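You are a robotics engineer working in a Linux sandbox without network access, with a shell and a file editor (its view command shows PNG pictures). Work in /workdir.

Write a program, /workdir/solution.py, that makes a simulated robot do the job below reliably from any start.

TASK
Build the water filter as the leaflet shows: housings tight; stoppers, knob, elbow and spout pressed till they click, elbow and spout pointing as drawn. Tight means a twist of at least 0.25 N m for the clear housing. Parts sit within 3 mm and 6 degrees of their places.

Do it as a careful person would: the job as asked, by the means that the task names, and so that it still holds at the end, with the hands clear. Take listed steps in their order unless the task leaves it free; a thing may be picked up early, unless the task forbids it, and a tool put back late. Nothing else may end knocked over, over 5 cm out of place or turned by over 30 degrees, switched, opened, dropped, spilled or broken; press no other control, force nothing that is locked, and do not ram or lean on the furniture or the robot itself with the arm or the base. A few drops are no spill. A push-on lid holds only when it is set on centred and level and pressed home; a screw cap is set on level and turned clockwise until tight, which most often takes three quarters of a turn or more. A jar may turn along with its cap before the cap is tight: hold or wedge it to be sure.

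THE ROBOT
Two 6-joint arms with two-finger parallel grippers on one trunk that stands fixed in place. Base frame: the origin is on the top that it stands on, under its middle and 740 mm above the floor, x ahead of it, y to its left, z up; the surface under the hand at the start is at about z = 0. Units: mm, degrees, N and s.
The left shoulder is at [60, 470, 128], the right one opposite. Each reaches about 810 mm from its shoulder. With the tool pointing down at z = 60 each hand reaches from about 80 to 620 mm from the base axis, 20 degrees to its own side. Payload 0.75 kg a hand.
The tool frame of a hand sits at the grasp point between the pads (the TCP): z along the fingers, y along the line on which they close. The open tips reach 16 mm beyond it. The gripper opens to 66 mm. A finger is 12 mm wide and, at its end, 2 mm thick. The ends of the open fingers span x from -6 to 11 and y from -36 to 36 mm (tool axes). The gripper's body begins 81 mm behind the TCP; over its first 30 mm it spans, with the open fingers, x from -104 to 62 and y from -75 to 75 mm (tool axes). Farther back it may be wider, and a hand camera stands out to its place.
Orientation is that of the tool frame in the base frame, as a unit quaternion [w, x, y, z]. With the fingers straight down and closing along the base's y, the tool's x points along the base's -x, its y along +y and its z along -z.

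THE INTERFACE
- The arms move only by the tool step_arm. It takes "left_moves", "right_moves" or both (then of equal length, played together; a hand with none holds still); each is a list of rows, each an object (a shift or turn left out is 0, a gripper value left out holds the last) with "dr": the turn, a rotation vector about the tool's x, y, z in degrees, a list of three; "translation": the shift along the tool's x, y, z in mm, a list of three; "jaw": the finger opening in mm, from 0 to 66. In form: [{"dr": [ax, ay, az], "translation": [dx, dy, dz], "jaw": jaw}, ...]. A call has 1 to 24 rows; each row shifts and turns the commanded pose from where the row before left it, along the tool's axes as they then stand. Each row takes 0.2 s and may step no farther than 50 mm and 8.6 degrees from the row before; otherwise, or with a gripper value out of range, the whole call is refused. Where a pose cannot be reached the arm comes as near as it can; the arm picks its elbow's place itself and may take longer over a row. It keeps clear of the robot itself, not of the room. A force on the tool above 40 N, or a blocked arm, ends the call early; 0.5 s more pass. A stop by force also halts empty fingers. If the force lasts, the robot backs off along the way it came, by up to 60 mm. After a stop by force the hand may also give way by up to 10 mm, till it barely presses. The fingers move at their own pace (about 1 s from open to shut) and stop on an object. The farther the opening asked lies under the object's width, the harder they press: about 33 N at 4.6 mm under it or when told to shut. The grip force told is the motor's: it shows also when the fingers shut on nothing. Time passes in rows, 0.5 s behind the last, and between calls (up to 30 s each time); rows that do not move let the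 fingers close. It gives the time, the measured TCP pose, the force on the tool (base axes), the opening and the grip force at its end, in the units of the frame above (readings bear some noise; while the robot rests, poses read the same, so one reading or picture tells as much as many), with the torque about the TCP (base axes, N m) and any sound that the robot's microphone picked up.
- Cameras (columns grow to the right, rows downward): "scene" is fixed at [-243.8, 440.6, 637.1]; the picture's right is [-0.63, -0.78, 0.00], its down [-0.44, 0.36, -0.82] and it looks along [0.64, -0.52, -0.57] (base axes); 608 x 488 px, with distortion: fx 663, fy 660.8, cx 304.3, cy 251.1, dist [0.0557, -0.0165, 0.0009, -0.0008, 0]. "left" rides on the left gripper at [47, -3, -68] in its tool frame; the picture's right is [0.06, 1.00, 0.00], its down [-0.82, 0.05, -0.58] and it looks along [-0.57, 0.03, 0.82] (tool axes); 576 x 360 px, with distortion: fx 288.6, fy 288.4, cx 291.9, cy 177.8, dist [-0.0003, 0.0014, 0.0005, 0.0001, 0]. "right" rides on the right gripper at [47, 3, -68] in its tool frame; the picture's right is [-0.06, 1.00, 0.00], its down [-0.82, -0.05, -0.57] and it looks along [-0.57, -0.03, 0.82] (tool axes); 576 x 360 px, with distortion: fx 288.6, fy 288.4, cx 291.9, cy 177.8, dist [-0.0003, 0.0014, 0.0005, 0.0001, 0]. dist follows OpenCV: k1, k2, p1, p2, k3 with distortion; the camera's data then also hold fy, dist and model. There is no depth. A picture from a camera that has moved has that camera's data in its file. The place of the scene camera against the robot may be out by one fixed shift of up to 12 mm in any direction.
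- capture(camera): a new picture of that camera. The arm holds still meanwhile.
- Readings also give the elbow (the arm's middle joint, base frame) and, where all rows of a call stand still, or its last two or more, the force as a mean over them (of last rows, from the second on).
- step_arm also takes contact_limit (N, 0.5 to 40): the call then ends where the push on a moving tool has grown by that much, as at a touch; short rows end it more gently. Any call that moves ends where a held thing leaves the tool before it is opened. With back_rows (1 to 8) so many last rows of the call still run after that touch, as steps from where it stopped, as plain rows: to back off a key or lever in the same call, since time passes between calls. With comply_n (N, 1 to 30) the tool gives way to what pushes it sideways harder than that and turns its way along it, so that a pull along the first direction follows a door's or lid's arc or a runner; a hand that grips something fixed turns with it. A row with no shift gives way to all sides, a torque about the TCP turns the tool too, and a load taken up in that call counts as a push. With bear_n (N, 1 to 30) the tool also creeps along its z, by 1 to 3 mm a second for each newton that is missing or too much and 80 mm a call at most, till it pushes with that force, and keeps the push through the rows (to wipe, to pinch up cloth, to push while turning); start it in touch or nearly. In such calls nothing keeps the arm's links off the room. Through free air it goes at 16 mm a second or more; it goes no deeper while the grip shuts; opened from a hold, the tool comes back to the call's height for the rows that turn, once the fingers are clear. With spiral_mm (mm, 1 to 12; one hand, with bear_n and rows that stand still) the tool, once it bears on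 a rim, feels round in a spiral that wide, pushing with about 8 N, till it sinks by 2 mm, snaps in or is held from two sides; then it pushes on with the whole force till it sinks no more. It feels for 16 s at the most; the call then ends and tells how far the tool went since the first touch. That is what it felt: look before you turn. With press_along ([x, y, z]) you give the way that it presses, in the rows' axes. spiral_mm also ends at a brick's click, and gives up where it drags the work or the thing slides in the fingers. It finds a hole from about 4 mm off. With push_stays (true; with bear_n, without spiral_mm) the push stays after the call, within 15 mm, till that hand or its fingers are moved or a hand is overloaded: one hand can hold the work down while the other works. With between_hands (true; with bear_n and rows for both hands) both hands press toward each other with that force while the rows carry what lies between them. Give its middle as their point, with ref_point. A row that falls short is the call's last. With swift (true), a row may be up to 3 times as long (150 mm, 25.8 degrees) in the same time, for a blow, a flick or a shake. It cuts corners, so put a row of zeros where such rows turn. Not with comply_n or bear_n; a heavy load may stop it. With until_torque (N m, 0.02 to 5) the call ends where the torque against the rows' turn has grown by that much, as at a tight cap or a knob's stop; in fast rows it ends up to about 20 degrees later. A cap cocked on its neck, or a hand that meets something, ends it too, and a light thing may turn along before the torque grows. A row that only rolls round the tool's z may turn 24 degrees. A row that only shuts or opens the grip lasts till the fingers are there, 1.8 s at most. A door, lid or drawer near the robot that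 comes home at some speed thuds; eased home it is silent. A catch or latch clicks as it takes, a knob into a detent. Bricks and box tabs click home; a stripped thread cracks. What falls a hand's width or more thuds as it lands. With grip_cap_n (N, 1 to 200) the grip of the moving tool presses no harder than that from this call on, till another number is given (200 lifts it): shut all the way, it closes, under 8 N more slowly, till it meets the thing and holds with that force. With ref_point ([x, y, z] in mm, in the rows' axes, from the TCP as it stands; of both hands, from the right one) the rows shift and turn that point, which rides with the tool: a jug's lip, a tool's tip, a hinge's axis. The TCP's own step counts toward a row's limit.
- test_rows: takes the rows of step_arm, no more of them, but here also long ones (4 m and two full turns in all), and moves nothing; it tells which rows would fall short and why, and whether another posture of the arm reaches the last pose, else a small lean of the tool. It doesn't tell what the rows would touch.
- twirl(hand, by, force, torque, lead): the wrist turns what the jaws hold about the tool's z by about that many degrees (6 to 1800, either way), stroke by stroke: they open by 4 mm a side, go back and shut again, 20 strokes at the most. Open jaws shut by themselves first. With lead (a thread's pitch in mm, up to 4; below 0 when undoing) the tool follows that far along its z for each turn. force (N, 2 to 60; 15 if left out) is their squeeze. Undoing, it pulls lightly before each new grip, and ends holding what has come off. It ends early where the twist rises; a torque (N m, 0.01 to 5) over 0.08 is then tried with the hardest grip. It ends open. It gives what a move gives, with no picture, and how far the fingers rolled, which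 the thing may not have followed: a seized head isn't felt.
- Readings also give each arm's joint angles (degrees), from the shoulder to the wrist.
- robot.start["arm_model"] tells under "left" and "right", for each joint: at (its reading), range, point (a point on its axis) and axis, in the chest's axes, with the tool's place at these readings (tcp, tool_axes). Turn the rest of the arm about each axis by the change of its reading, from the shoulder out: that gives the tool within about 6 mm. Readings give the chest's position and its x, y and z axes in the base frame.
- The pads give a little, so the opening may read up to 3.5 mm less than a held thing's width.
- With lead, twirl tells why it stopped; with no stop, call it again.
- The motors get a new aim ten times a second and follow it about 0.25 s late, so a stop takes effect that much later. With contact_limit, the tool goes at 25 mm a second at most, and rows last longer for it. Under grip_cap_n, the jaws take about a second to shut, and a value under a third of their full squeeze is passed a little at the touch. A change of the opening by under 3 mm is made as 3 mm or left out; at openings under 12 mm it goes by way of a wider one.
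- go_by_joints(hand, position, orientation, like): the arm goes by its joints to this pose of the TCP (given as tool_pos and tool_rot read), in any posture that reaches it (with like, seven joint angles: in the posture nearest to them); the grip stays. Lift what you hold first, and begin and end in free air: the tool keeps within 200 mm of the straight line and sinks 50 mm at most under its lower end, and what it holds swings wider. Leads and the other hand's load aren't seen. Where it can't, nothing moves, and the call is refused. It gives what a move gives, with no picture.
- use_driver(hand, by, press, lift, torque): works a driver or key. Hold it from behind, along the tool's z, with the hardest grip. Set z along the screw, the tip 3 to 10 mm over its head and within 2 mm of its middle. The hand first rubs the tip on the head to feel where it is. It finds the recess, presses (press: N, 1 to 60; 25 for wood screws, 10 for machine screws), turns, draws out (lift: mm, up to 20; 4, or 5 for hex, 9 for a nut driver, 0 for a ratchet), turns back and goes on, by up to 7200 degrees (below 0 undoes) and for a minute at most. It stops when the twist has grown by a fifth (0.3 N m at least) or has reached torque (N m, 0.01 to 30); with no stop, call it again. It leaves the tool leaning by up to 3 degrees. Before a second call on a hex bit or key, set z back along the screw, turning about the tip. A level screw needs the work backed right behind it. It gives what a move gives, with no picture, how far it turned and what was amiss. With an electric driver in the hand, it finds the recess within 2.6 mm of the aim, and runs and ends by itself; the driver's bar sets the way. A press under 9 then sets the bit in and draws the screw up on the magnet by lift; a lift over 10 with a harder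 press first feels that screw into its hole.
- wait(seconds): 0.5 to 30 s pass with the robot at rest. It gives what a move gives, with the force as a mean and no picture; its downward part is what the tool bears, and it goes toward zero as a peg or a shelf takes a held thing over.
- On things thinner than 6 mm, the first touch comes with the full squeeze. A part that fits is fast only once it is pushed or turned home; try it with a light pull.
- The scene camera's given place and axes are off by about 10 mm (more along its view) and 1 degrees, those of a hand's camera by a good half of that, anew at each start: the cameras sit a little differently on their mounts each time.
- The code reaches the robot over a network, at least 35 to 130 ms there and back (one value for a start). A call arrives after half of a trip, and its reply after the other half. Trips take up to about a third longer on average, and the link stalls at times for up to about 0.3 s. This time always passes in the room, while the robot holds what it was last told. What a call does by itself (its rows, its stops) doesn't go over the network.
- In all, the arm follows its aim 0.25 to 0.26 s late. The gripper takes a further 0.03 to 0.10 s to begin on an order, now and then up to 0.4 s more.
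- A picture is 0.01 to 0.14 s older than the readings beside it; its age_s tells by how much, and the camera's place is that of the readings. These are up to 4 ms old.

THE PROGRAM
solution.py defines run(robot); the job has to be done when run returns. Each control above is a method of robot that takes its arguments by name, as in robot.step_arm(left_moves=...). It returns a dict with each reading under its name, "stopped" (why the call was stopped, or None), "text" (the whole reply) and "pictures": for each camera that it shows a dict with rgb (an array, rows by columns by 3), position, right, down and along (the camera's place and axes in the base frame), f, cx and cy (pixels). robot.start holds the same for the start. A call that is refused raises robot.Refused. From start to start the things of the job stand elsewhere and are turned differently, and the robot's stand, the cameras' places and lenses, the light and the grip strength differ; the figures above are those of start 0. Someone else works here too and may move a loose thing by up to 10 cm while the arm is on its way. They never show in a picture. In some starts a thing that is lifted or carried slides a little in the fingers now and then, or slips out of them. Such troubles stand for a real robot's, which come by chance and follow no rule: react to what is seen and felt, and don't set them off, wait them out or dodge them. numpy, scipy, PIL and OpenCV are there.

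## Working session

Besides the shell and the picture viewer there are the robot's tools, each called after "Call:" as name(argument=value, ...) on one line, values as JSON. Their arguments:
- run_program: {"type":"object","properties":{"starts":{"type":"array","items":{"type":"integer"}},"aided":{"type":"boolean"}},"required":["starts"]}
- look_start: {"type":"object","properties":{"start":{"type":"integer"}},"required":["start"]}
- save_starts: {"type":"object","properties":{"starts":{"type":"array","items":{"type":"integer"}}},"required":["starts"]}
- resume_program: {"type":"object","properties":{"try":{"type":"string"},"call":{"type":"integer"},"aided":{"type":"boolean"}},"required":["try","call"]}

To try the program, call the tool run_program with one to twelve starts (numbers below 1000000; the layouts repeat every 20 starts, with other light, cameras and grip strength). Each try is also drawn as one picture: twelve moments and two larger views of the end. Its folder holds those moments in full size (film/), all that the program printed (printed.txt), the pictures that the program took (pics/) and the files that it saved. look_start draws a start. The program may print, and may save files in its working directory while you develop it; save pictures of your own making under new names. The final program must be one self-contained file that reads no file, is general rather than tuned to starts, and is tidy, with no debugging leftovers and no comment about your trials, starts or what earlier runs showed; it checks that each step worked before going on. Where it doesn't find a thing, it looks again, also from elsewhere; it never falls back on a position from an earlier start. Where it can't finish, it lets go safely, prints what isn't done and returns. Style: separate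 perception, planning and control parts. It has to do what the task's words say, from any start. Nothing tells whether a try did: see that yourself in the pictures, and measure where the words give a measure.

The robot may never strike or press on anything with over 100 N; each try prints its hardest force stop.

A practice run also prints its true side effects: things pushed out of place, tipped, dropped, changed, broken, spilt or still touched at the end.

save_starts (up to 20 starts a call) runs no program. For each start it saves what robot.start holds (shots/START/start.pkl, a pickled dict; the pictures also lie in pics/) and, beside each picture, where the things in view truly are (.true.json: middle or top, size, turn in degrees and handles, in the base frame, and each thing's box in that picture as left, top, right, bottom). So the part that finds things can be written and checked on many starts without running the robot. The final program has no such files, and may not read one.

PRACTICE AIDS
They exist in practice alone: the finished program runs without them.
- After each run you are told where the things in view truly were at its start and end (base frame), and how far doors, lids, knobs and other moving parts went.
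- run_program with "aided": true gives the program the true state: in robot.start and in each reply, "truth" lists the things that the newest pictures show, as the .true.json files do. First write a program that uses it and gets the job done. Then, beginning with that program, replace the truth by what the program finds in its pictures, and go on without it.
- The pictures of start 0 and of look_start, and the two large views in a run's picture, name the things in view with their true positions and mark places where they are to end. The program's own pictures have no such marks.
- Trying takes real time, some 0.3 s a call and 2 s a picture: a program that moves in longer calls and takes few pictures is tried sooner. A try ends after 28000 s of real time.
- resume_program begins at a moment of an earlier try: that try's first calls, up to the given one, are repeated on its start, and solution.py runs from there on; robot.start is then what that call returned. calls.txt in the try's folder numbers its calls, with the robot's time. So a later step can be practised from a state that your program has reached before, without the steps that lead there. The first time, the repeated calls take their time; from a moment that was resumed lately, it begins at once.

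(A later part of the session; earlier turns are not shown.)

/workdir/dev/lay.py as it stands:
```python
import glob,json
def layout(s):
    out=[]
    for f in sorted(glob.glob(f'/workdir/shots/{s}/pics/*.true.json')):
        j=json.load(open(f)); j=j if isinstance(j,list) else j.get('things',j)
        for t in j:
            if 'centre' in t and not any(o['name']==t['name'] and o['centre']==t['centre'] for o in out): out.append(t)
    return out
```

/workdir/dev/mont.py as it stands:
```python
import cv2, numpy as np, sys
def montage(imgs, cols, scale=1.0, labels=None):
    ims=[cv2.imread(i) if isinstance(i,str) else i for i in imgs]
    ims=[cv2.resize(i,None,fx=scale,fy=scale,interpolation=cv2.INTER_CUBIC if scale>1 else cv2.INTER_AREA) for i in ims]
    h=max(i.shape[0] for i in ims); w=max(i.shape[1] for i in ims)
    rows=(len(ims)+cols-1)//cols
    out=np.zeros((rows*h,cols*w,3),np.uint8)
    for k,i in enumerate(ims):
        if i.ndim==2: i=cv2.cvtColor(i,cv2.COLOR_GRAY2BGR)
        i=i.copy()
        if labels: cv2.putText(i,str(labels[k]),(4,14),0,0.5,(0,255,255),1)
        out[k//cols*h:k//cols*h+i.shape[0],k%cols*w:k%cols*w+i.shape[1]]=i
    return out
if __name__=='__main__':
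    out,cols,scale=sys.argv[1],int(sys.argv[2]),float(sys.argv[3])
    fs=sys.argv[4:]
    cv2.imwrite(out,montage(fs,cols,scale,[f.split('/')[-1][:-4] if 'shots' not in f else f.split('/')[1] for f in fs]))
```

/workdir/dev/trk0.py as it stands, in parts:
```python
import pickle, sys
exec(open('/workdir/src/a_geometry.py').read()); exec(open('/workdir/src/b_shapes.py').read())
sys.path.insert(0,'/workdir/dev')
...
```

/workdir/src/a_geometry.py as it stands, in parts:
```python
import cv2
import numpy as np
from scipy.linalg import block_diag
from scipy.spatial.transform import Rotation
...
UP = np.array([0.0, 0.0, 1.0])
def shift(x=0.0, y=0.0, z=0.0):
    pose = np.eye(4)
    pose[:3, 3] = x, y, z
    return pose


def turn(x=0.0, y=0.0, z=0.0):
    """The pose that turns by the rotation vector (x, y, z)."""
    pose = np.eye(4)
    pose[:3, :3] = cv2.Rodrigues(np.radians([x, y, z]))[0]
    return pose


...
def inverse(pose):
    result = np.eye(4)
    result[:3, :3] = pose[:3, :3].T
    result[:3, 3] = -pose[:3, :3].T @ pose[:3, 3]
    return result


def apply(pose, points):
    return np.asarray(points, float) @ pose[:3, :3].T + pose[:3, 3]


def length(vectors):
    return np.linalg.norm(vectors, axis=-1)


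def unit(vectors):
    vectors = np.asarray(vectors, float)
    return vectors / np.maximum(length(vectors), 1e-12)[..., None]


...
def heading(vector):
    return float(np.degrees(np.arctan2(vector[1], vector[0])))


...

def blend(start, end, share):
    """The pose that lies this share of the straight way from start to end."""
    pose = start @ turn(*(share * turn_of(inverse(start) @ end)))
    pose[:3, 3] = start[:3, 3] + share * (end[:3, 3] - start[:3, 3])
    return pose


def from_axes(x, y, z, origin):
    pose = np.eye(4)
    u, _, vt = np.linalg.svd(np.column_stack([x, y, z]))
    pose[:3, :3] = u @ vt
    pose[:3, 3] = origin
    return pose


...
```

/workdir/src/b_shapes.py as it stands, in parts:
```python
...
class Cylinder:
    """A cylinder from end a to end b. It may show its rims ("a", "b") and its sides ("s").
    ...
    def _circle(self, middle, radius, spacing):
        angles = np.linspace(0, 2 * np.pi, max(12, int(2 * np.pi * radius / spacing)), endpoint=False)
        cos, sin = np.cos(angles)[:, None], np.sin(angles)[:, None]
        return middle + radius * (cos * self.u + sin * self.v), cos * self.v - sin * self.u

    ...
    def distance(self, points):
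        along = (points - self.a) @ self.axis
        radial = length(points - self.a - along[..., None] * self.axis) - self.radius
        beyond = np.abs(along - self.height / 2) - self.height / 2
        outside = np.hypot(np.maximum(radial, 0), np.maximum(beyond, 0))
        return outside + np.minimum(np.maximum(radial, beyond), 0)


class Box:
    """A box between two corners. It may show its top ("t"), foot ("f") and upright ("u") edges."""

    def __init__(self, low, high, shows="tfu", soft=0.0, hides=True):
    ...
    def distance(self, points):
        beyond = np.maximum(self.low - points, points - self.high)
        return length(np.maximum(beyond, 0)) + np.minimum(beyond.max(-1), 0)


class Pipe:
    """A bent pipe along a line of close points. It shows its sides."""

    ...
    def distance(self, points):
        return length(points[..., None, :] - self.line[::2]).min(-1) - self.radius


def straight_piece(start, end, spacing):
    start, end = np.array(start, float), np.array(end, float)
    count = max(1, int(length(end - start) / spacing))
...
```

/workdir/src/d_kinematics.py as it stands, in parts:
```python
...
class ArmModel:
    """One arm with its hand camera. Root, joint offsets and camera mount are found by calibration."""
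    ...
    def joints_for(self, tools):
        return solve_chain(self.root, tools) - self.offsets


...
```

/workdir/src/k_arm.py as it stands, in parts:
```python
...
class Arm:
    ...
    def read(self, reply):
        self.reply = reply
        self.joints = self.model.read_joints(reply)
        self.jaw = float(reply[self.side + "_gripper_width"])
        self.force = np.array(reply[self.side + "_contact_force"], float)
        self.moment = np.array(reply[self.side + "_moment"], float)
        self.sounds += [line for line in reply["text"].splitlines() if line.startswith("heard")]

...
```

View /workdir/view/a.jpg

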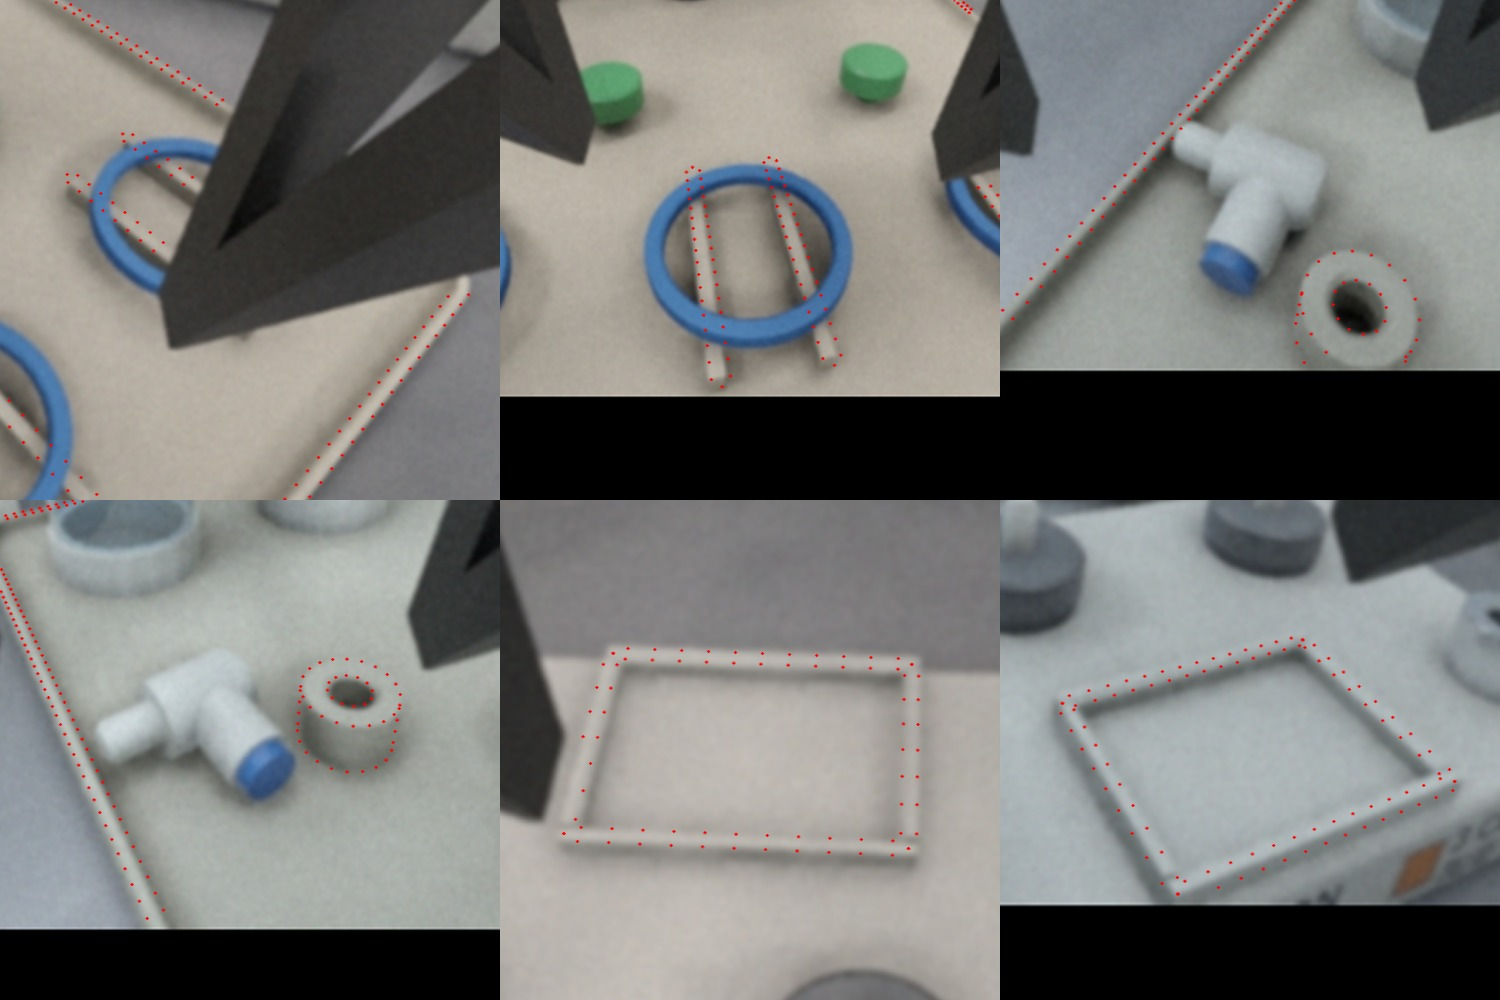

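```bash
cd /workdir && python3 - <<'E'
import re
s=open('src/b_shapes.py').read()
s=s.replace('''        return outside + np.minimum(np.maximum(radial, beyond), 0)
''','''        return outside + np.minimum(np.maximum(radial, beyond), 0)

    def skin(self):
        middles = np.linspace(self.a, self.b, 2 + int(self.height / 25))
        return np.vstack([middles] + [self._circle(middle, self.radius, 99)[0][::2] for middle in middles])
''')
s=s.replace('''        return length(np.maximum(beyond, 0)) + np.minimum(beyond.max(-1), 0)
''','''        return length(np.maximum(beyond, 0)) + np.minimum(beyond.max(-1), 0)

    def skin(self):
        return grid_of(*np.linspace(self.low, self.high, 3).T)
''')
s=s.replace('''        return length(points[..., None, :] - self.line[::2]).min(-1) - self.radius
''','''        return length(points[..., None, :] - self.line[::2]).min(-1) - self.radius

    def skin(self):
        return self.line[::4]
''')
s+='''

def distance_to(solids, points):
    return np.min([solid.distance(points) for solid in solids], axis=0)
'''
open('src/b_shapes.py','w').write(s)
s=open('src/a_geometry.py').read()
s=s.replace('''def blend(start''','''def grid_of(*ranges):
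    return np.stack(np.meshgrid(*ranges, indexing="ij"), -1).reshape(-1, len(ranges)).astype(float)


def blend(start''')
open('src/a_geometry.py','w').write(s)
E
cat > src/c_parts.py <<'E'


# =============================================================================
# The kit: the shape of each part about its own foot, and where it belongs.
# =============================================================================

def post(x, y, low, high, radius, shows="abs", **options):
    return Cylinder((x, y, low), (x, y, high), radius, shows, **options)


def ridge(start, end, low, high, radius):
    """A low wall with a rounded top, along x or y."""
    return [Box((*np.subtract(start, radius), low), (*np.add(end, radius), high - radius), "", hides=False),
            Cylinder((*start, high - radius), (*end, high - radius), radius, "s", hides=False)]


def fence(middle, half, low, high, radius, corner=0.0):
    (x0, y0), (x1, y1) = np.subtract(middle, half), np.add(middle, half)
    sides = [((x0 + corner, y), (x1 - corner, y)) for y in (y0, y1)]
    sides += [((x, y0 + corner), (x, y1 - corner)) for x in (x0, x1)]
    return [solid for start, end in sides for solid in ridge(start, end, low, high, radius)]


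class Pinch:
    """A way to take a part between the pads.

    The pads meet it at (x, y), depth beyond the TCP, and reach down to the height tip. They close
    along the part's y turned by one of the yaws, and the hand may lean about that line.
    """

    def __init__(self, width, tip, depth, x=0.0, yaws=(0,), leans=range(-90, 91, 10), cost=0.0, presses=True):
        self.width, self.tip, self.depth, self.x = width, tip, depth, x
        self.yaws, self.leans, self.cost, self.presses = yaws, leans, cost, presses


class Kind:
    """A sort of thing. Turned about its z by a multiple of symmetry it is the same (0: by any angle)."""

    def __init__(self, name, solids, symmetry=0, pinches=(), rests=(), clicks=False, grip=200.0, drop=0.0):
        self.name, self.solids, self.symmetry = name, solids, symmetry
        self.pinches, self.clicks, self.grip, self.drop = pinches, clicks, grip, drop
        self.rests = list(rests)
        self.skin = np.vstack([solid.skin() for solid in solids])
        self.bounds = Box(self.skin.min(0) - 5, self.skin.max(0) + 5)
        self.twins = np.array([turn(z=angle) for angle in range(0, 360, symmetry or 15)])


TRAY_TOP = 4.0
TRAY_HALF = np.array([138.5, 128.5])
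DECK = 32.0
NECK_TOP = 48.0
NECKS = [(-95.0, 35.0), (0.0, 35.0), (95.0, 35.0)]
INLET, VALVE, FRAME, OUTLET = [(x, -44.0) for x in (-118.0, -52.0, 30.0, 118.0)]
RING_RACKS = [(-82.0, y, 10.8) for y in (-84.0, 0.0, 84.0)]
ELBOW_RACK, SPOUT_RACK = (-5.0, 70.0, 5.0), (12.0, -91.0, 5.0)

STANDING = np.eye(4)
TRAY_SOLIDS = [Box((-140, -130, -9), (140, 130, 2), "", hides=False)] + fence((0, 0), TRAY_HALF, 0, 11.5, 1.6, 8)
SPOUT_LINE = ([(0.0, 0.0, z) for z in np.arange(44.0, 104.0, 3.0)]
              + [(44 - 44 * np.cos(a), 0.0, 104 + 44 * np.sin(a)) for a in np.linspace(0, np.pi, 47)]
              + [(88.0, 0.0, 101.0), (88.0, 0.0, 98.0)])

BASE = Kind(
    "base", [Box((-150, -75, 2), (150, 75, DECK), "tu", soft=3.0)]
    + [post(*neck, DECK, NECK_TOP, 21, soft=1.9) for neck in NECKS]
    + [post(*neck, NECK_TOP, 65, 5, "bs", soft=2.5) for neck in NECKS]
    + [post(*INLET, DECK, 44.5, 11, "absB", bore=5), post(*VALVE, DECK, 36.3, 12.1),
       post(*VALVE, 36.3, 47, 3.5, ""), post(*OUTLET, DECK, 50.5, 13, "bB", bore=6.6)]
    + fence(FRAME, (38.2, 26.2), DECK, 38, 1.8), 360, rests=[STANDING])
LEFT_TRAY = Kind(
    "left tray", TRAY_SOLIDS + [solid for x, y, z in RING_RACKS for side in (-12, 12)
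                                for solid in ridge((x - 30, y + side), (x + 30, y + side), 2, z, 2)],
    360, rests=[STANDING])
RIGHT_TRAY = Kind(
    "right tray", TRAY_SOLIDS + [post(*ELBOW_RACK[:2], TRAY_TOP, 18, 11, "absB", bore=5),
                                 post(*SPOUT_RACK[:2], TRAY_TOP, 22, 12, "abs")], 360, rests=[STANDING])
RING = Kind(
    "ring", [post(0, 0, 0.4, 4.6, 26, "absAB", bore=21.5, is_open=True)],
    pinches=[Pinch(52, 0.3, 13, leans=(-10, 0, 10), cost=1.0), Pinch(52, -2.5, 12, leans=range(-50, 51, 10))],
    rests=[STANDING], grip=16.0, drop=5.0)
SEDIMENT, CARBON, CERAMIC = CARTRIDGES = [Kind(
    name + " cartridge", [post(0, 0, 0, 5, 16.9, "as"), post(0, 0, 5, 89.4, 16.3, "absB", bore=5.4)],
    pinches=[Pinch(33, 52, 8)], rests=[STANDING, shift(z=16.6) @ turn(y=90)])
    for name in ("white", "black", "orange")]
STOPPER = Kind(
    "stopper", [post(0, 0, 0, 8, 4.8, "as"), post(0, 0, 8, 17.9, 11.9, "abs", soft=1.0)],
    pinches=[Pinch(23.5, 10.5, 12)],
    rests=[STANDING, shift(z=11.9) @ turn(y=90), shift(z=3.2) @ turn(y=44), shift(z=17.9) @ turn(y=180)], clicks=True)
HOUSING = Kind(
    "housing", [post(0, 0, 0, 14, 25.9, "as"), post(0, 0, 14, 116.5, 24.2, "as"),
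                post(0, 0, 116.5, 120.3, 25.7), post(0, 0, 120.3, 136, 17.8)],
    pinches=[Pinch(48.5, 92, 8)], rests=[STANDING, shift(z=25.8) @ turn(y=90)])
CATCHER = Kind(
    "drip catcher", [Box((-35.2, -23.2, 0), (35.2, 23.2, 20.2), soft=2.0)], 180,
    pinches=[Pinch(46, 9, 10, x, leans=range(-50, 51, 10), cost=abs(x) / 20) for x in (0, -10, 10, -18, 18)],
    rests=[STANDING])
KNOB = Kind(
    "knob", [post(0, 0, 0, 16, 14.7, "as"), post(0, 0, 16, 18, 15, "b", soft=0.7)],
    pinches=[Pinch(29.5, 4, 10)], rests=[STANDING, shift(z=14.8) @ turn(y=90)], clicks=True)
ELBOW = Kind(
    "elbow", [post(0, 0, 0, 13, 4.5, "as"), post(0, 0, 13, 36, 9, soft=1.5),
              Cylinder((0, 0, 26.5), (22, 0, 26.5), 7.5, "bs"), Cylinder((22, 0, 26.5), (26, 0, 26.5), 6.3)], 360,
    pinches=[Pinch(18, 17, 9, yaws=(0, 180)), Pinch(35, 20.5, 11.5, 8.5, (90, 270), cost=0.5)],
    rests=[shift(z=9) @ turn(x=90), shift(z=9) @ turn(x=-90)], clicks=True)
SPOUT = Kind(
    "spout", [post(0, 0, 0, 17, 6, "as"), post(0, 0, 17, 42.3, 10), Pipe(SPOUT_LINE, 4.5),
              post(88, 0, 87, 97, 5.5, "s")], 360,
    pinches=[Pinch(20, 24, 9, yaws=range(0, 360, 15))],
    rests=[shift(z=8) @ turn(x=92), shift(z=8) @ turn(x=-92)], clicks=True)

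# The leaflet, step by step: a kind of part and its seat in the frame of the base.
STEPS = ([(RING, shift(*neck, DECK)) for neck in NECKS]
         + [(kind, shift(*neck, 48.7)) for kind, neck in zip(CARTRIDGES, NECKS)]
         + [(STOPPER, shift(*neck, 130.5)) for neck in NECKS]
         + [(HOUSING, shift(*neck, 46.0)) for neck in NECKS]
         + [(CATCHER, shift(*FRAME, DECK)), (KNOB, shift(*VALVE, 36.5)),
            (ELBOW, shift(*INLET, 31.5) @ turn(z=180)), (SPOUT, shift(*OUTLET, 33.5) @ turn(z=180))])
RACKS = {RING: (LEFT_TRAY, RING_RACKS), ELBOW: (RIGHT_TRAY, [ELBOW_RACK]), SPOUT: (RIGHT_TRAY, [SPOUT_RACK])}
E
cat > src/h_world.py <<'E'


# =============================================================================
# Planning, part one: what stands where, and how near an arm comes to it.
# =============================================================================

TABLE_GIVE = 2.0
FAR_ENOUGH = 30.0
LEAFLET = Kind("leaflet", [Box((0, -900, -80), (500, 900, 0))])
TRUNK = Kind("trunk", [post(0, 0, 0, 900, 65)] + [post(60, y, 0, 70, 100) for y in (-470, 470)])


class Thing:
    """One part, tray or obstacle. It is mounted while it sits on the base."""

    def __init__(self, kind, pose):
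        self.kind, self.pose, self.mounted = kind, pose, False

    @property
    def middle(self):
        return apply(self.pose, (self.kind.bounds.low + self.kind.bounds.high) / 2)


class World:
    """All things that have been found."""

    def __init__(self):
        self.things = [Thing(TRUNK, np.eye(4))]

    def add(self, kind, pose):
        self.things.append(Thing(kind, pose))
        return self.things[-1]

    def all(self, *kinds):
        return [thing for thing in self.things if thing.kind in kinds]

    @property
    def base(self):
        return self.all(BASE)[0]

    def add_leaflet(self):
        """The leaflet leans against the wall right behind the trays."""
        edge = np.mean([tray.pose[0, 3] for tray in self.all(LEFT_TRAY, RIGHT_TRAY)]) + TRAY_HALF[0]
        self.add(LEAFLET, shift(edge - 5) @ turn(y=-58))

    def move_base(self, pose):
        change = pose @ inverse(self.base.pose)
        for thing in self.things:
            if thing.mounted or thing.kind is BASE:
                thing.pose = change @ thing.pose

    def floor(self, points):
        """The height of the table or tray under each point."""
        heights = np.zeros(np.shape(points)[:-1])
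        for tray in self.all(LEFT_TRAY, RIGHT_TRAY):
            inside = (np.abs(apply(inverse(tray.pose), points)[..., :2]) < TRAY_HALF).all(-1)
            heights = np.where(inside, TRAY_TOP, heights)
        return heights

    def gaps(self, balls, skip=None, floor=True):
        """The free space round each ball (x, y, z, radius), up to FAR_ENOUGH. It may leave out the floors."""
        points, radii = balls[..., :3].reshape(-1, 3), balls[..., 3].ravel()
        gaps = np.full(len(points), FAR_ENOUGH)
        if floor:
            gaps = np.minimum(gaps, points[:, 2] + TABLE_GIVE - radii)
        for thing in self.things:
            if thing is skip:
                continue
            bounds = thing.kind.bounds
            top = apply(thing.pose, bounds.skin())[:, 2].max()
            near = np.flatnonzero(points[:, 2] - radii < top + gaps)
            local = apply(inverse(thing.pose), points[near])
            close = bounds.distance(local) - radii[near] < gaps[near]
            near, local = near[close], local[close]
            if len(near):
                solids = [solid for solid in thing.kind.solids if floor or solid is not TRAY_SOLIDS[0]]
                gaps[near] = np.minimum(gaps[near], distance_to(solids, local) - radii[near])
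        return gaps.reshape(balls.shape[:-1])

    def depth_of(self, thing, pose):
        """How far the thing has to rise from this pose to be free of all that is round it."""
        rises = np.arange(0.0, 160.0, 4.0)
        points = apply(pose, thing.kind.skin) + rises[:, None, None] * UP
        tight = self.gaps(as_balls(points), thing).min(1) < 3.5
        return rises[tight].max(initial=0.0)


def as_balls(points, radius=0.0):
    return np.concatenate([points, np.full(np.shape(points)[:-1] + (1,), radius)], -1)


def finger_balls():
    """Balls along the four long edges of a finger; y counts outward from the pad."""
    balls = []
    for back in (0.8, 5, 10, 16, 23, 31, 40, 50, 60):
        radius = 0.9 + 0.1 * back
        balls += [(x, y, 15.7 - back, radius)
                  for x in (-1.8 - 0.36 * back + radius, 8.3 + 0.2 * back - radius)
                  for y in (0.1 * back + radius, 2.0 + 0.44 * back - radius)]
    return np.array(balls + [(16, 20, -53, 13), (-16, 20, -53, 14), (8, 28, -66, 14), (-16, 30, -66, 16)])


FINGER_BALLS = finger_balls()
PALM_BALLS = np.array(
    [(x, y, -86, 16) for x in (-7, 7) for y in range(-63, 64, 18)]
    + [(51, y, -83, 17) for y in (-8, 8)] + [(x, y, -113, 23) for x in (-91, -72) for y in (-6, 6)]
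    + [(28, 0, -98, 18), (-13, 0, -118, 36), (0, 0, -155, 40), (0, 0, -195, 42)], float)
LINK_BALLS = {1: np.array([(0, 0, 160, 45), (0, 0, 225, 45), (15, 0, 290, 50)], float),
              2: np.array([(0, 0, z, 45) for z in range(0, 300, 45)], float)}


def hand_balls(jaw):
    finger = FINGER_BALLS + (0, jaw / 2, 0, 0)
    return np.vstack([finger, finger * (1, -1, 1, 1), PALM_BALLS])


def carried(poses, balls):
    """These balls as each of many poses carries them."""
    points = balls[:, :3] @ np.swapaxes(poses[..., :3, :3], -1, -2) + poses[..., None, :3, 3]
    return np.concatenate([points, np.broadcast_to(balls[:, 3:], points.shape[:-1] + (1,))], -1)


def arm_gaps(world, model, joints, hand, skip=None, floor=True):
    """The least free space round the whole arm for each row of joint angles."""
    links = model.links(joints)
    balls = [carried(links[-1], hand)] + [carried(links[number], balls) for number, balls in LINK_BALLS.items()]
    return world.gaps(np.concatenate(balls, -2), skip, floor).min(-1)
E
cat > src/i_planner.py <<'E'


# =============================================================================
# Planning, part two: free paths, and how to take a part and where to put it.
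# =============================================================================

JOINTS_LOW = np.array([-110.0, -75.0, 29.0, -125.0, 10.0, -171.0])
JOINTS_HIGH = np.array([110.0, 68.0, 165.0, 125.0, 123.5, 171.0])
HAND_DOWN = turn(y=180)
PAD_MIDDLE = 2.5
APPROACH = 36.0
HOVER = 14.0
PATH_MARGIN = 20.0
MOVE_COST = 6.0
OUT_OF_QUESTION = 1e6


class Failure(Exception):
    """A step did not work; the text says why."""


def reachable(joints):
    return ((joints > JOINTS_LOW) & (joints < JOINTS_HIGH)).all(-1)


class Router:
    """Finds a path of straight pieces in joint space that keeps an arm and its load clear."""

    def __init__(self, world, model, hand, skip=None):
        self.world, self.model, self.hand, self.skip = world, model, hand, skip

    def route(self, start, goal):
        ends = self._gaps(np.array([start, goal]))
        random = np.random.default_rng(0)
        paths = [[start, *first, *second[::-1], goal] for first in self._exits(start) for second in self._exits(goal)]
        paths.sort(key=lambda path: self._lengths(path).sum() + 30 * len(path))
        for path in paths[:200]:
            middle = (path[0] + path[-1]) / 2 + random.normal(size=6) * (10, 10, 15, 15, 15, 30) - (0, 35, 0, 0, 0, 0)
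            if reachable(middle):
                paths.append(path[:len(path) // 2] + [middle] + path[len(path) // 2:])
        best, best_ease = None, 0.4
        for path in paths:
            ease = self._ease(path, ends)
            if ease >= 1:
                return path[1:]
            if ease > best_ease:
                best, best_ease = path[1:], ease
        if best is None:
            raise Failure("there is no free path for the arm")
        return best

    def _gaps(self, joints):
        return arm_gaps(self.world, self.model, joints, self.hand, self.skip)

    def _exits(self, joints):
        """Ways out of a posture: straight up or back along the fingers, then up by the shoulder."""
        tool = self.model.tool(joints)
        poses = [shift(z=rise) @ tool for rise in (30, 70, 130)] + [tool @ shift(z=-70)]
        firsts = [[]] + [[row] for row in self.model.joints_for(np.array(poses))
                         if reachable(row) and np.abs(row - joints).max() < 70]
        exits = list(firsts)
        for first in firsts:
            raised = [(first or [joints])[0] - (0, angle, 0, 0, 0, 0) for angle in (10, 22, 40)]
            exits += [first + [row] for row in raised if row[1] > JOINTS_LOW[1]]
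        return exits

    @staticmethod
    def _lengths(path):
        """Roughly how far the hand's edges travel on each piece."""
        return length(np.diff(path, axis=0) * (9, 7, 6, 3, 4, 1.8))

    def _ease(self, path, ends):
        """The least ratio of free space to wanted space; near its ends a path may be as tight as they are."""
        way = np.r_[0, np.cumsum(self._lengths(path) + 1e-6)]
        stops = np.linspace(0, way[-1], 3 + int(way[-1] / 14))
        joints = np.column_stack([np.interp(stops, way, column) for column in np.transpose(path)])
        wanted = np.minimum(ends[0] - 1 + 0.08 * stops, ends[1] - 1 + 0.08 * (way[-1] - stops))
        wanted = np.minimum(wanted, PATH_MARGIN)
        return (1 + (self._gaps(joints) - wanted) / np.maximum(wanted, 3.0)).min()


class Hold:
    """One grasp: the pose of the tool in the frame of the part."""

    def __init__(self, pinch, yaw, lean):
        sin, cos = abs(np.sin(np.radians(lean))), np.cos(np.radians(lean))
        self.pinch, self.lean = pinch, lean
        self.point = np.array([pinch.x, 0.0, pinch.tip + (15.7 - pinch.depth) * abs(cos) + 4.7 * sin])
        self.tool = shift(*self.point) @ turn(z=yaw) @ turn(y=-lean) @ HAND_DOWN @ shift(-PAD_MIDDLE, 0, -pinch.depth)
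        self.opening = min(pinch.width + 12.0, 66.0)


@functools.cache
def holds_of(kind):
    """All grasps in which the hand, coming in along its fingers, keeps clear of the part itself."""
    def is_clear(hold):
        balls = carried(np.array([hold.tool @ shift(z=-back) for back in np.linspace(0, APPROACH, 4)]),
                        hand_balls(hold.opening))
        return (distance_to(kind.solids, balls[..., :3]) - balls[..., 3]).min() > 3.0

    return list(filter(is_clear, (Hold(pinch, yaw, lean) for pinch in kind.pinches
                                  for yaw in pinch.yaws for lean in pinch.leans)))


class Place:
    """A pose for a part, with the cost of each arm and hold there. A socket is a thing that it must fit into."""

    def __init__(self, pose, socket=None, cost=0.0):
        self.pose, self.socket, self.cost = pose, socket, cost
        self.depth = 0.0


class Move:
    """One arm takes a thing with one hold and puts it down: the part's poses at both ends."""

    def __init__(self, thing, side, hold, source, start, place, end, cost):
        self.thing, self.side, self.hold, self.cost = thing, side, hold, cost
        self.source, self.start, self.place, self.end = source, start, place, end


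class Planner:
    """Chooses arm and grasp, and puts in stops on the way where one grasp will not do."""

    def __init__(self, world, models):
        self.world, self.models = world, models

    def stance_costs(self, model, thing, tools, width, opening, depth):
        """The cost of taking or leaving a part at each tool pose, with the ways in and out."""
        offsets = [(0.0, 0.0), (APPROACH / 3, 0.0), (APPROACH * 2 / 3, 0.0), (APPROACH, 0.0)]
        offsets += [(0.0, rise) for rise in np.linspace(0, depth + HOVER, 3 + int(depth / 30))[1:]]
        joints = model.joints_for(np.stack([shift(z=rise) @ tools @ shift(z=-back) for back, rise in offsets], 1))
        costs = np.full(len(tools), OUT_OF_QUESTION)
        steady = (np.abs(joints - joints[:, :1]) < 50).all((1, 2))
        usable = np.flatnonzero(reachable(joints).all(1) & steady & (tools[:, 2, 2] < 0.1))
        if len(usable):
            low = self.world.gaps(carried(tools[usable], hand_balls(opening)), thing).min(1)
            usable = usable[low > 1.0]
        if not len(usable):
            return costs
        joints = joints[usable]
        gaps = np.minimum(arm_gaps(self.world, model, joints[:, :4], hand_balls(opening), thing, False).min(1),
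                          arm_gaps(self.world, model, joints[:, 4:], hand_balls(width), thing, False).min(1))
        gaps = np.minimum(gaps, arm_gaps(self.world, model, joints[:, 0], PALM_BALLS, thing))
        lean = np.degrees(np.arccos(np.clip(-tools[usable, 2, 2], -1, 1)))
        room = np.minimum(joints - JOINTS_LOW, JOINTS_HIGH - joints).min(1)
        strain = (lean / 45) ** 2 + (joints[:, 0, 3] / 80) ** 2 + np.exp(-room / 4).sum(1) * 0.6
        costs[usable] = np.where(gaps > 1.0, strain + 6 * np.exp(-gaps / 2.5) + 0.5 * np.exp(-gaps / 12), OUT_OF_QUESTION)
        return costs

    def _table(self, thing, place, lift):
        """For each arm and hold: the least cost at this place, and the twin pose of the part that has it."""
        kind, holds = thing.kind, holds_of(thing.kind)
        place.depth = self.world.depth_of(thing, place.pose)
        poses = shift(z=lift) @ place.pose @ kind.twins
        costs = np.empty((len(self.models), len(holds), len(poses)))
        for pinch in kind.pinches:
            rows = [k for k, hold in enumerate(holds) if hold.pinch is pinch]
            tools = np.array([poses @ holds[k].tool for k in rows]).reshape(-1, 4, 4)
            for number, model in enumerate(self.models):
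                found = self.stance_costs(model, thing, tools, pinch.width, holds[rows[0]].opening, place.depth)
                costs[number, rows] = found.reshape(len(rows), -1) + pinch.cost
        return costs.min(2).ravel(), costs.argmin(2).ravel()

    def next_move(self, thing, seat):
        """The first move of the cheapest way to bring the thing to its seat."""
        kind, holds = thing.kind, holds_of(thing.kind)
        places = [Place(level_twin(kind, thing.pose)), seat]
        takes, puts = {0: self._table(thing, places[0], 0.0)}, {1: self._table(thing, seat, kind.drop)}

        def step_costs(here, there):
            return MOVE_COST + places[there].cost + takes[here][0] + puts[there][0] * (1.5 if places[there].socket else 1)

        if step_costs(0, 1).min() > 2 * MOVE_COST + 1:
            for place in self._stops(thing, seat):
                puts[len(places)] = self._table(thing, place, kind.drop)
                takes[len(places)] = self._table(thing, place, 0.0) if kind.drop else puts[len(places)]
                places.append(place)
        graph = np.zeros((len(places), len(places)))
        for here in takes:
            for there in puts:
                graph[here, there] = step_costs(here, there).min()
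        costs, following = dijkstra(graph.T, indices=1, return_predecessors=True)
        if costs[0] >= OUT_OF_QUESTION:
            raise Failure(f"no grasp brings the {kind.name} to its seat")
        there = following[0]
        choice = step_costs(0, there).argmin()
        return Move(thing, self.models[choice // len(holds)].side, holds[choice % len(holds)],
                    places[0], places[0].pose @ kind.twins[takes[0][1][choice]],
                    places[there], places[there].pose @ kind.twins[puts[there][1][choice]], costs[0])

    def _stops(self, thing, seat):
        """Places where the thing can be left in order to take it anew."""
        kind, stops = thing.kind, []
        if kind in RACKS:
            tray = self.world.all(RACKS[kind][0])[0]
            others = [other.pose[:3, 3] for other in self.world.things if other.kind.pinches and other is not thing]
            for rack in RACKS[kind][1]:
                if length(np.array(others) - apply(tray.pose, rack)).min() > (45 if kind is RING else 20):
                    stops += [Place(tray.pose @ shift(*rack) @ turn(z=yaw), tray)
                              for yaw in range(0, kind.symmetry or 1, 20)]
        for rest in kind.rests[:2]:
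            upright = rest[2, 2] > 0.99
            if kind is SPOUT or (not upright and not kind.symmetry and thing.pose[2, 2] > 0.9):
                continue
            middle = Thing(kind, rest).middle * (1, 1, 0)
            size = length((apply(rest, kind.skin) - middle)[:, :2]).max()
            for spot in self._free_spots(thing, seat, size, 8 if upright else 3):
                stops += [Place(shift(*spot) @ turn(z=yaw) @ shift(*-middle) @ rest, cost=0.0 if upright else 1.0)
                          for yaw in range(0, (kind.symmetry or 1) if upright else 360, 45)]
        return stops

    def _free_spots(self, thing, seat, size, count):
        """Spots of bare table or tray, well apart, first those that both arms reach best."""
        spots = grid_of(np.arange(120, 500, 15), np.arange(-560, 420, 15), [0])
        spots[:, 2] = self.world.floor(spots)
        room = self.world.gaps(as_balls(spots + 6 * UP, size), thing, floor=False)
        reach = np.max([length((spots - model.root[:3, 3])[:, :2]) for model in self.models], axis=0)
        merit = reach + 0.1 * length(spots - seat.pose[:3, 3]) - 5 * room
        spots, chosen = spots[room > 10][np.argsort(merit[room > 10])], []
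        while len(spots) and len(chosen) < count:
            chosen.append(spots[0])
            spots = spots[length(spots - spots[0]) > 480 / count]
        return chosen

    def screw_stroke(self, thing):
        """The arm, the hold and the tool poses of the longest clockwise stroke on an upright part."""
        pose = shift(*thing.pose[:3, 3])
        turns = np.array([pose @ turn(z=-angle) for angle in range(0, 360, 10)])
        best, best_merit = None, 0.0
        for model in self.models:
            for hold in holds_of(thing.kind):
                costs = self.stance_costs(model, thing, turns @ hold.tool, hold.pinch.width, hold.opening, 0.0)
                joints = model.joints_for(turns @ hold.tool)
                smooth = (costs < 5) & (np.roll(costs, -1) < 5) & (np.abs(np.roll(joints, -1, 0) - joints).max(1) < 30)
                for first in np.flatnonzero(smooth & ~np.roll(smooth, 1)):
                    steps = np.argmin(np.roll(smooth, -first))
                    merit = steps / (1 + abs(hold.lean) / 20) - 0.1 * costs[first]
                    if merit > best_merit:
                        best, best_merit = (model.side, hold, -10.0 * first, 10.0 * steps), merit
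        if best is None:
            raise Failure(f"no hand can turn the {thing.kind.name}")
        return best


def level_twin(kind, pose):
    """For a round part, the same pose with its y axis level."""
    if kind.symmetry or abs(pose[2, 2]) > 0.999:
        return pose
    across = unit(np.cross(UP, pose[:3, 2]))
    return from_axes(np.cross(across, pose[:3, 2]), across, pose[:3, 2], pose[:3, 3])
E
sed -i 's/^import cv2$/import functools\n\nimport cv2/; s/^from scipy.linalg import block_diag/from scipy.linalg import block_diag\nfrom scipy.sparse.csgraph import dijkstra/' src/a_geometry.py
cat > dev/tw.py <<'E'
# worlds from truth
from lay import layout
NAMES={'filter base':'BASE','seal ring':'RING','sediment cartridge':'SEDIMENT','carbon cartridge':'CARBON','ceramic cartridge':'CERAMIC','green stopper':'STOPPER','clear housing':'HOUSING','drip catcher':'CATCHER','valve knob':'KNOB','inlet elbow':'ELBOW','spout':'SPOUT'}
def true_world(s,seed=0):
    rnd=np.random.default_rng(seed+s*100); W=World(); L=layout(s)
    for t in L:
        k=globals()[NAMES[t['name']]]; c=np.array(t['centre'])
        if k is SPOUT: continue
        R=turn(z=t['yaw'])
        if k is ELBOW and t['tilt']>45: R=turn(z=rnd.uniform(0,360))@turn(x=rnd.choice([-90,90])); c[2]=13
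        elif t['tilt']>20: R=turn(z=rnd.uniform(0,360))@turn(y=t['tilt'])
        P=shift(*(c-Thing(k,R).middle))@R
        if t['tilt']<20 and k is not ELBOW: P[2,3]=10.8 if k is RING else max(t['foot_top_z'][0],0)
        if k is BASE: P=shift(*c[:2])@R
        W.add(k,P)
    c=sorted([t.pose[:3,3] for t in W.all(*CARTRIDGES)],key=lambda p:p[1]); yaw=heading(c[-1]-c[0])-90
    W.add(LEFT_TRAY,shift(*c[0][:2])@turn(z=yaw)@shift(-95,84))
    c=sorted([t.pose[:3,3] for t in W.all(HOUSING)],key=lambda p:p[1]); yaw=heading(c[-1]-c[0])-90
    T=W.add(RIGHT_TRAY,shift(*c[-1][:2])@turn(z=yaw)@shift(-98,-84))
    W.add(SPOUT,T.pose@shift(12,-91,7.7)@turn(z=90)@turn(y=3.6)); W.add_leaflet(); return W
E
cat > dev/plan0.py <<'E'
exec(open('/workdir/dev/env.py').read()); exec(open('/workdir/dev/tw.py').read())
M=[ArmModel(s,_ST) for s in('left','right')]
for s in map(int,sys.argv[1:]):
    W=true_world(s); P=Planner(W,M); out=[]; t0=time.time()
    for kind,seat in STEPS:
        S=Place(W.base.pose@seat,W.base); txt=kind.name[:3]+':'
        for n in range(5):
            ms=[]
            for t in W.all(kind):
                if t.mounted: continue
                try: ms.append(P.next_move(t,S))
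                except Failure: pass
            if not ms: txt+='FAIL' if [t for t in W.all(kind) if not t.mounted] else '-'; break
            m=min(ms,key=lambda m:m.cost); m.thing.pose=m.end; txt+=f"{m.side[0].upper()}{m.hold.lean}"+(f"({m.cost:.0f})" if n==0 and m.cost>8.5 else '')
            if m.place is S: m.thing.mounted=True; break
            txt+='>rack>' if m.place.socket else '>'
        if kind is HOUSING and ms:
            try: r=P.screw_stroke(m.thing); txt+=f"/{r[0][0]}{r[1].lean},{r[3]:.0f}"
            except Failure: txt+='/FAIL'
        out.append(txt)
    print(s,' '.join(out),f'{time.time()-t0:.0f}s',flush=True)
E
python3 dev/plan0.py 0 11 14
```

```text
0 rin:R-20(11) rin:L-30(11) rin:L-10(10) whi:R-40(9) bla:L40 ora:L10 sto:R-40(11) sto:L-40(11) sto:L-20(9) hou:R0/r0,330 hou:R0/r0,340 hou:R0/r0,340 dri:FAIL kno:R-10 elb:R90(28)>R-40>rack>R-10 spo:FAIL 46s
11 rin:L-10(10) rin:L-10(10) rin:L-10(10) whi:L0 bla:L0 ora:L0 sto:L0(9) sto:L0(9) sto:L0(9) hou:R10/l0,330 hou:R20/l0,330 hou:R-40(9)/l0,330 dri:FAIL kno:R-10 elb:FAIL spo:R30(9) 27s
14 rin:R-10(10) rin:R-30(11) rin:L-20(11) whi:R30 bla:L50(10) ora:L20 sto:R-20(9) sto:R-30(10) sto:L-30(10) hou:R0/r0,330 hou:R0/r0,330 hou:R0/r0,330 dri:FAIL kno:R-10 elb:R-50(22)>rack>R20 spo:R30(9) 38s
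```

```bash
cd /workdir && python3 - <<'E'
s=open('src/h_world.py').read()
s=s.replace('''    [(x, y, -86, 16) for x in (-7, 7) for y in range(-63, 64, 18)]
''','''    [(x, y, -85.5, 13) for x in (-6, 6) for y in range(-63, 64, 14)]
    + [(*corner, 5) for corner in grid_of((-14, 14), (-71, 71), (-94, -77))]
''')
open('src/h_world.py','w').write(s)
s=open('src/c_parts.py').read()
s=s.replace("pinches=[Pinch(20, 24, 9, yaws=range(0, 360, 15))],","pinches=[Pinch(9, 82, 9, yaws=(-15, 0, 15), leans=range(-50, 51, 10)),\n             Pinch(20, 24, 9, yaws=range(0, 360, 20), cost=1.0)],")
s=s.replace("[(CATCHER, shift(*FRAME, DECK)), (KNOB","[(CATCHER, shift(*FRAME, DECK + 3) @ turn(x=7)), (KNOB")
open('src/c_parts.py','w').write(s)
s=open('dev/tw.py').read()
s=s.replace("R=turn(z=rnd.uniform(0,360))@turn(x=rnd.choice([-90,90])); c[2]=13","R=turn(z=t['yaw']+180)@turn(x=[-90,90][seed%2]); c[2]=13")
open('dev/tw.py','w').write(s)
E
(python3 dev/plan0.py 0 1 2 3 4 5 6 7 8 9 > /tmp/p0.txt & python3 dev/plan0.py 10 11 12 13 14 15 16 17 18 19 > /tmp/p1.txt; wait); cat /tmp/p0.txt /tmp/p1.txt
```

```text
0 rin:R-20(11) rin:L-30(11) rin:L-10(10) whi:R-40(9) bla:L40 ora:L10 sto:R-40(11) sto:L-40(11) sto:L-20(9) hou:R0/r0,330 hou:R0/r0,340 hou:R0/r0,340 dri:R-30(19)>R-10 kno:R-10 elb:R-80(29)>R-40>rack>R20 spo:R-10 48s
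1 rin:R-10(11) rin:L-20(11) rin:L-10(10) whi:R-30 bla:L30 ora:L10 sto:R-30(10) sto:L-30(10) sto:L-20(9) hou:R0/r0,330 hou:R0/r0,340 hou:R0/r0,330 dri:R-10(10) kno:R-10 elb:FAIL spo:R0 22s
2 rin:L-10(10) rin:L-20(11) rin:L-30(12) whi:L-10 bla:L20 ora:L40 sto:L-20(9) sto:L-30(10) sto:L-40(12) hou:R0/r0,340 hou:R10/r0,330 hou:R-30/r20,110 dri:R-10(10) kno:R-10 elb:R-80(29)>R-40>rack>R-20 spo:R-10 23s
3 rin:L-30(11) rin:L-10(10) rin:L-10(10) whi:L30 bla:L-10 ora:L0 sto:L-30(10) sto:L-20(9) sto:L0(9) hou:R20/r20,140 hou:R-10/r0,330 hou:R10/r0,330 dri:R-10(16)>L-10 kno:R0(13)>L-10 elb:FAIL spo:R20 32s
4 rin:L-10(10) rin:R-10(11) rin:L50(15) whi:L20 bla:L30 ora:L50(11) sto:L-20(9) sto:R10(9) sto:L50(13) hou:R10/r0,330 hou:R0/r0,330 hou:R0/r0,340 dri:R-10(10) kno:R-10 elb:FAIL spo:R0 33s
5 rin:L-10(10) rin:L-10(10) rin:L-10(11) whi:L0 bla:L10 ora:L20 sto:L-10(9) sto:L-10(9) sto:R-50(15) hou:R0/r0,340 hou:R10/r0,340 hou:R-20/r20,140 dri:R-10(10) kno:R-10 elb:R-30(10) spo:R0 36s
6 rin:L-10(10) rin:L-10(10) rin:L-10(10) whi:L0 bla:L0 ora:L10 sto:L0(9) sto:L0(9) sto:L-10(9) hou:R10/r0,330 hou:R20/l0,330 hou:R30/l10,140 dri:R-10(10) kno:R-10 elb:R-40(22)>rack>R-20 spo:R0 24s
7 rin:L-20(11) rin:L-20(11) rin:L-30(11) whi:L20 bla:L30 ora:L30 sto:L-30(10) sto:L-30(10) sto:R-20(10) hou:R-10/r0,330 hou:R0/r0,330 hou:R0/r0,330 dri:R-10(10) kno:R-10 elb:FAIL spo:R0 23s
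8 rin:R-30(12) rin:L-20(10) rin:L-10(10) whi:L40(9) bla:L20 ora:L0 sto:R30(11) sto:L-20(9) sto:L0(9) hou:R0/r0,340 hou:R0/r0,340 hou:R10/r0,330 dri:R-10(10) kno:R-10 elb:R-50(20)>rack>R20 spo:R-20 23s
9 rin:R-20(11) rin:R-40(13) rin:L50(15) whi:R-40(9) bla:L50(10) ora:L50(10) sto:R-20(10) sto:R30(11) sto:L-50(13) hou:R0/r0,340 hou:R0/r0,330 hou:R0/r0,340 dri:R-10(10) kno:R-10 elb:R50(21)>rack>R-10 spo:R0 54s
10 rin:L-40(12) rin:L-20(10) rin:L-10(10) whi:L40 bla:L20 ora:L0 sto:L-40(11) sto:L-20(9) sto:L-10(9) hou:R10/r0,330 hou:R0/r0,330 hou:R0/l0,340 dri:R-10(18)>L-10 kno:R-20(14)>L-20 elb:FAIL spo:R-20 33s
11 rin:L-10(10) rin:L-10(10) rin:L-10(10) whi:L0 bla:L0 ora:L0 sto:L0(9) sto:L0(9) sto:L0(9) hou:R10/l0,330 hou:R20/l0,330 hou:R-40(9)/l0,330 dri:R-10(10) kno:R-10 elb:R-90(28)>R-40>rack>R-20 spo:R-20 27s
12 rin:L-30(11) rin:L-10(11) rin:L-10(10) whi:L30 bla:L20 ora:L10 sto:R-20(9) sto:L-20(9) sto:L-10(9) hou:R10/r0,340 hou:R0/r0,340 hou:R0/r0,330 dri:R-10(10) kno:R-10 elb:R-50(49)>rack>R0>rack>R70>L70 spo:R0 32s
13 rin:R-30(11) rin:L-40(12) rin:L-30(11) whi:R60(12) bla:L50(10) ora:L-30 sto:R-30(11) sto:L-50(12) sto:L-40(11) hou:R0/r0,330 hou:R0/r0,330 hou:R0/r0,330 dri:R-10(10) kno:R-10 elb:FAIL spo:R0 43s
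14 rin:R-10(10) rin:R-30(11) rin:L-20(11) whi:R30 bla:L50(10) ora:L20 sto:R-20(9) sto:R-30(10) sto:L-30(10) hou:R0/r0,330 hou:R0/r0,330 hou:R0/r0,330 dri:R-10(10) kno:R-10 elb:R50(21)>rack>R20 spo:R0 33s
15 rin:L-30(11) rin:L-20(11) rin:L-20(11) whi:L-30 bla:L30 ora:L20 sto:R-30(10) sto:L-30(10) sto:L-20(9) hou:R10/r0,330 hou:R0/r0,330 hou:R0/r0,330 dri:R-10(10) kno:R-10 elb:FAIL spo:R0 21s
16 rin:R-30(11) rin:L-20(11) rin:L-10(10) whi:L-40(9) bla:L30 ora:L10 sto:L-50(12) sto:L-30(10) sto:L-10(9) hou:R0/r0,330 hou:R0/r0,330 hou:R0/r0,330 dri:R-10(10) kno:R-10 elb:FAIL spo:R0 21s
17 rin:L-10(10) rin:L-10(10) rin:L-10(10) whi:L0 bla:L0 ora:L0 sto:L0(9) sto:L0(9) sto:L-10(9) hou:R10/r0,260 hou:R20/l0,330 hou:R30/l10,160 dri:R-10(10) kno:- elb:FAIL spo:R0 23s
18 rin:L-10(10) rin:R-20(11) rin:L0(17)>R0 whi:L20 bla:L40(10) ora:L0(12)>R0 sto:L-20(9) sto:R20(10) sto:L0(15)>R0 hou:R20/r10,170 hou:R10/r0,330 hou:R0/r0,330 dri:R0(10) kno:R-10 elb:R-40(21)>rack>R-20 spo:R0 42s
19 rin:R-10(11) rin:L-20(11) rin:L-20(11) whi:L30 bla:L30 ora:L-20 sto:R-20(9) sto:L-30(10) sto:L-30(10) hou:R10/r0,330 hou:R0/r0,330 hou:R0/r0,330 dri:R-10(10) kno:R-10 elb:R50(40)>rack>R-50>L-40 spo:R0 27s
```

```bash
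cd /workdir && cat > dev/plan1.py <<'E'
exec(open('/workdir/dev/env.py').read()); exec(open('/workdir/dev/tw.py').read())
M=[ArmModel(s,_ST) for s in('left','right')]; H=holds_of(ELBOW)
def nm(i): h=H[i%len(H)]; return f"{'LR'[i//len(H)]}{round(heading(h.tool[:3,1])-90)%360}/{h.lean}"
for s in map(int,sys.argv[1:]):
    for seed in (0,1):
        W=true_world(s,seed); P=Planner(W,M)
        for kind,seat in STEPS[:-2]:
            t=[t for t in W.all(kind) if not t.mounted]
            if t: t[0].pose=W.base.pose@seat; t[0].mounted=True
        e=W.all(ELBOW)[0]; T=W.all(RIGHT_TRAY)[0]
        def show(tag,pose):
            c=P._table(e,Place(pose),0)[0]; print('  ',tag,' '.join(f'{nm(i)}:{c[i]:.1f}' for i in np.argsort(c)[:7] if c[i]<1e5))
        if not seed: print(s,'rel',apply(inverse(T.pose),e.middle).round(),heading(e.pose[:3,0])//1); show('seat',W.base.pose@STEPS[-2][1])
        show(f'src {W.gaps(as_balls(apply(e.pose,ELBOW.skin)),e,False).min():.0f}',e.pose)
E
python3 dev/plan1.py 1 3 4 7 10 12 13 15 16 17 19
```

```text
1 rel [ 34. 115.  13.] 125.0
   seat R90/-10:0.9 R0/-20:1.0 R180/20:1.1 R90/-20:1.2 R270/20:1.3 R180/30:1.4 R180/40:1.9
   src 2 
   src -1 R270/90:1.9 R270/80:1.9 R90/-90:1.9 R270/70:1.9 R90/-80:2.2
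3 rel [20. 52. 13.] 128.0
   seat L90/-30:1.5 L270/30:1.5 L90/-40:1.9 L270/40:2.0 L90/-50:2.6 L270/50:2.7 L270/60:3.8
   src 1 
   src 5 
4 rel [21. 49. 13.] 131.0
   seat L90/-10:1.0 R90/-10:1.0 L0/-20:1.0 L180/20:1.1 L90/-20:1.1 R90/-20:1.2 L270/20:1.2
   src 5 
   src 7 R90/-50:5.9
7 rel [ 2. 90. 13.] -82.0
   seat L0/-20:1.1 L270/20:1.1 L180/20:1.1 L0/-30:1.4 L270/30:1.4 L180/30:1.5 L0/-40:1.8
   src 1 R270/-70:3.2 R270/-80:3.4 R270/-60:3.5 R270/-50:3.9 R90/70:4.2 R90/80:4.3
   src -5 
10 rel [36. 69. 13.] -175.0
   seat 
   src 14 R270/-80:3.2 R270/-90:3.7
   src 13 R90/-70:4.5 R90/-80:4.8 R270/90:4.9
12 rel [18. 71. 13.] -104.0
   seat L90/-20:1.2 L270/20:1.3 L90/-30:1.4 L270/30:1.5 L90/-40:1.9 L270/40:2.0 L90/-50:2.6
   src 1 R90/70:1.3 R270/-50:1.5 R270/-60:2.1
   src -2 R270/80:1.5 R270/70:1.8 R90/-70:2.1 R270/60:2.3 R90/-60:2.6 R270/50:3.1 R90/-50:3.3
13 rel [-45.  31.  13.] -141.0
   seat 
   src 28 
   src 29 R270/80:0.8 R270/70:1.0 R90/-70:1.1 R90/-60:1.4 R270/60:1.4 R90/-50:1.8 R270/50:2.1
15 rel [-34.  87.  13.] -55.0
   seat L90/-20:1.1 L270/20:1.1 L90/-30:1.4 L270/30:1.5 L90/-40:1.9 L270/40:2.0 L90/-50:2.7
   src 2 
   src 11 R90/-70:1.3 R90/-80:1.5 R90/-90:2.3
16 rel [-18.  82.  13.] 1.0
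   seat 
   src 2 R270/-80:1.7 R270/-70:1.8 R90/90:2.4
   src -5 
17 rel [ 38. 104.  13.] 59.0
   seat R90/-10:1.1 R270/20:1.1 R90/-20:1.2 R90/-30:1.4 R270/30:1.4 R270/40:2.4 R90/-40:2.4
   src 2 
   src 10 R90/-80:2.9 R90/-70:3.0 R90/-60:3.1 R90/-50:3.3 R90/-90:3.4 R270/70:3.4 R270/80:3.5
19 rel [ 50. 109.  13.] 87.0
   seat L90/-10:1.0 L90/-20:1.1 L270/20:1.1 L90/-30:1.4 L270/30:1.4 L90/-40:1.9 L270/40:1.9
   src 0 R270/-90:3.6 R270/-80:3.6 R90/70:3.6 R90/80:3.7 R90/90:3.7 R270/-70:3.7 R270/-60:4.0
   src 1 R270/90:4.5 R270/80:4.6 R90/-90:4.7 R90/-80:4.8 R90/-70:4.9 R90/-60:5.2
```

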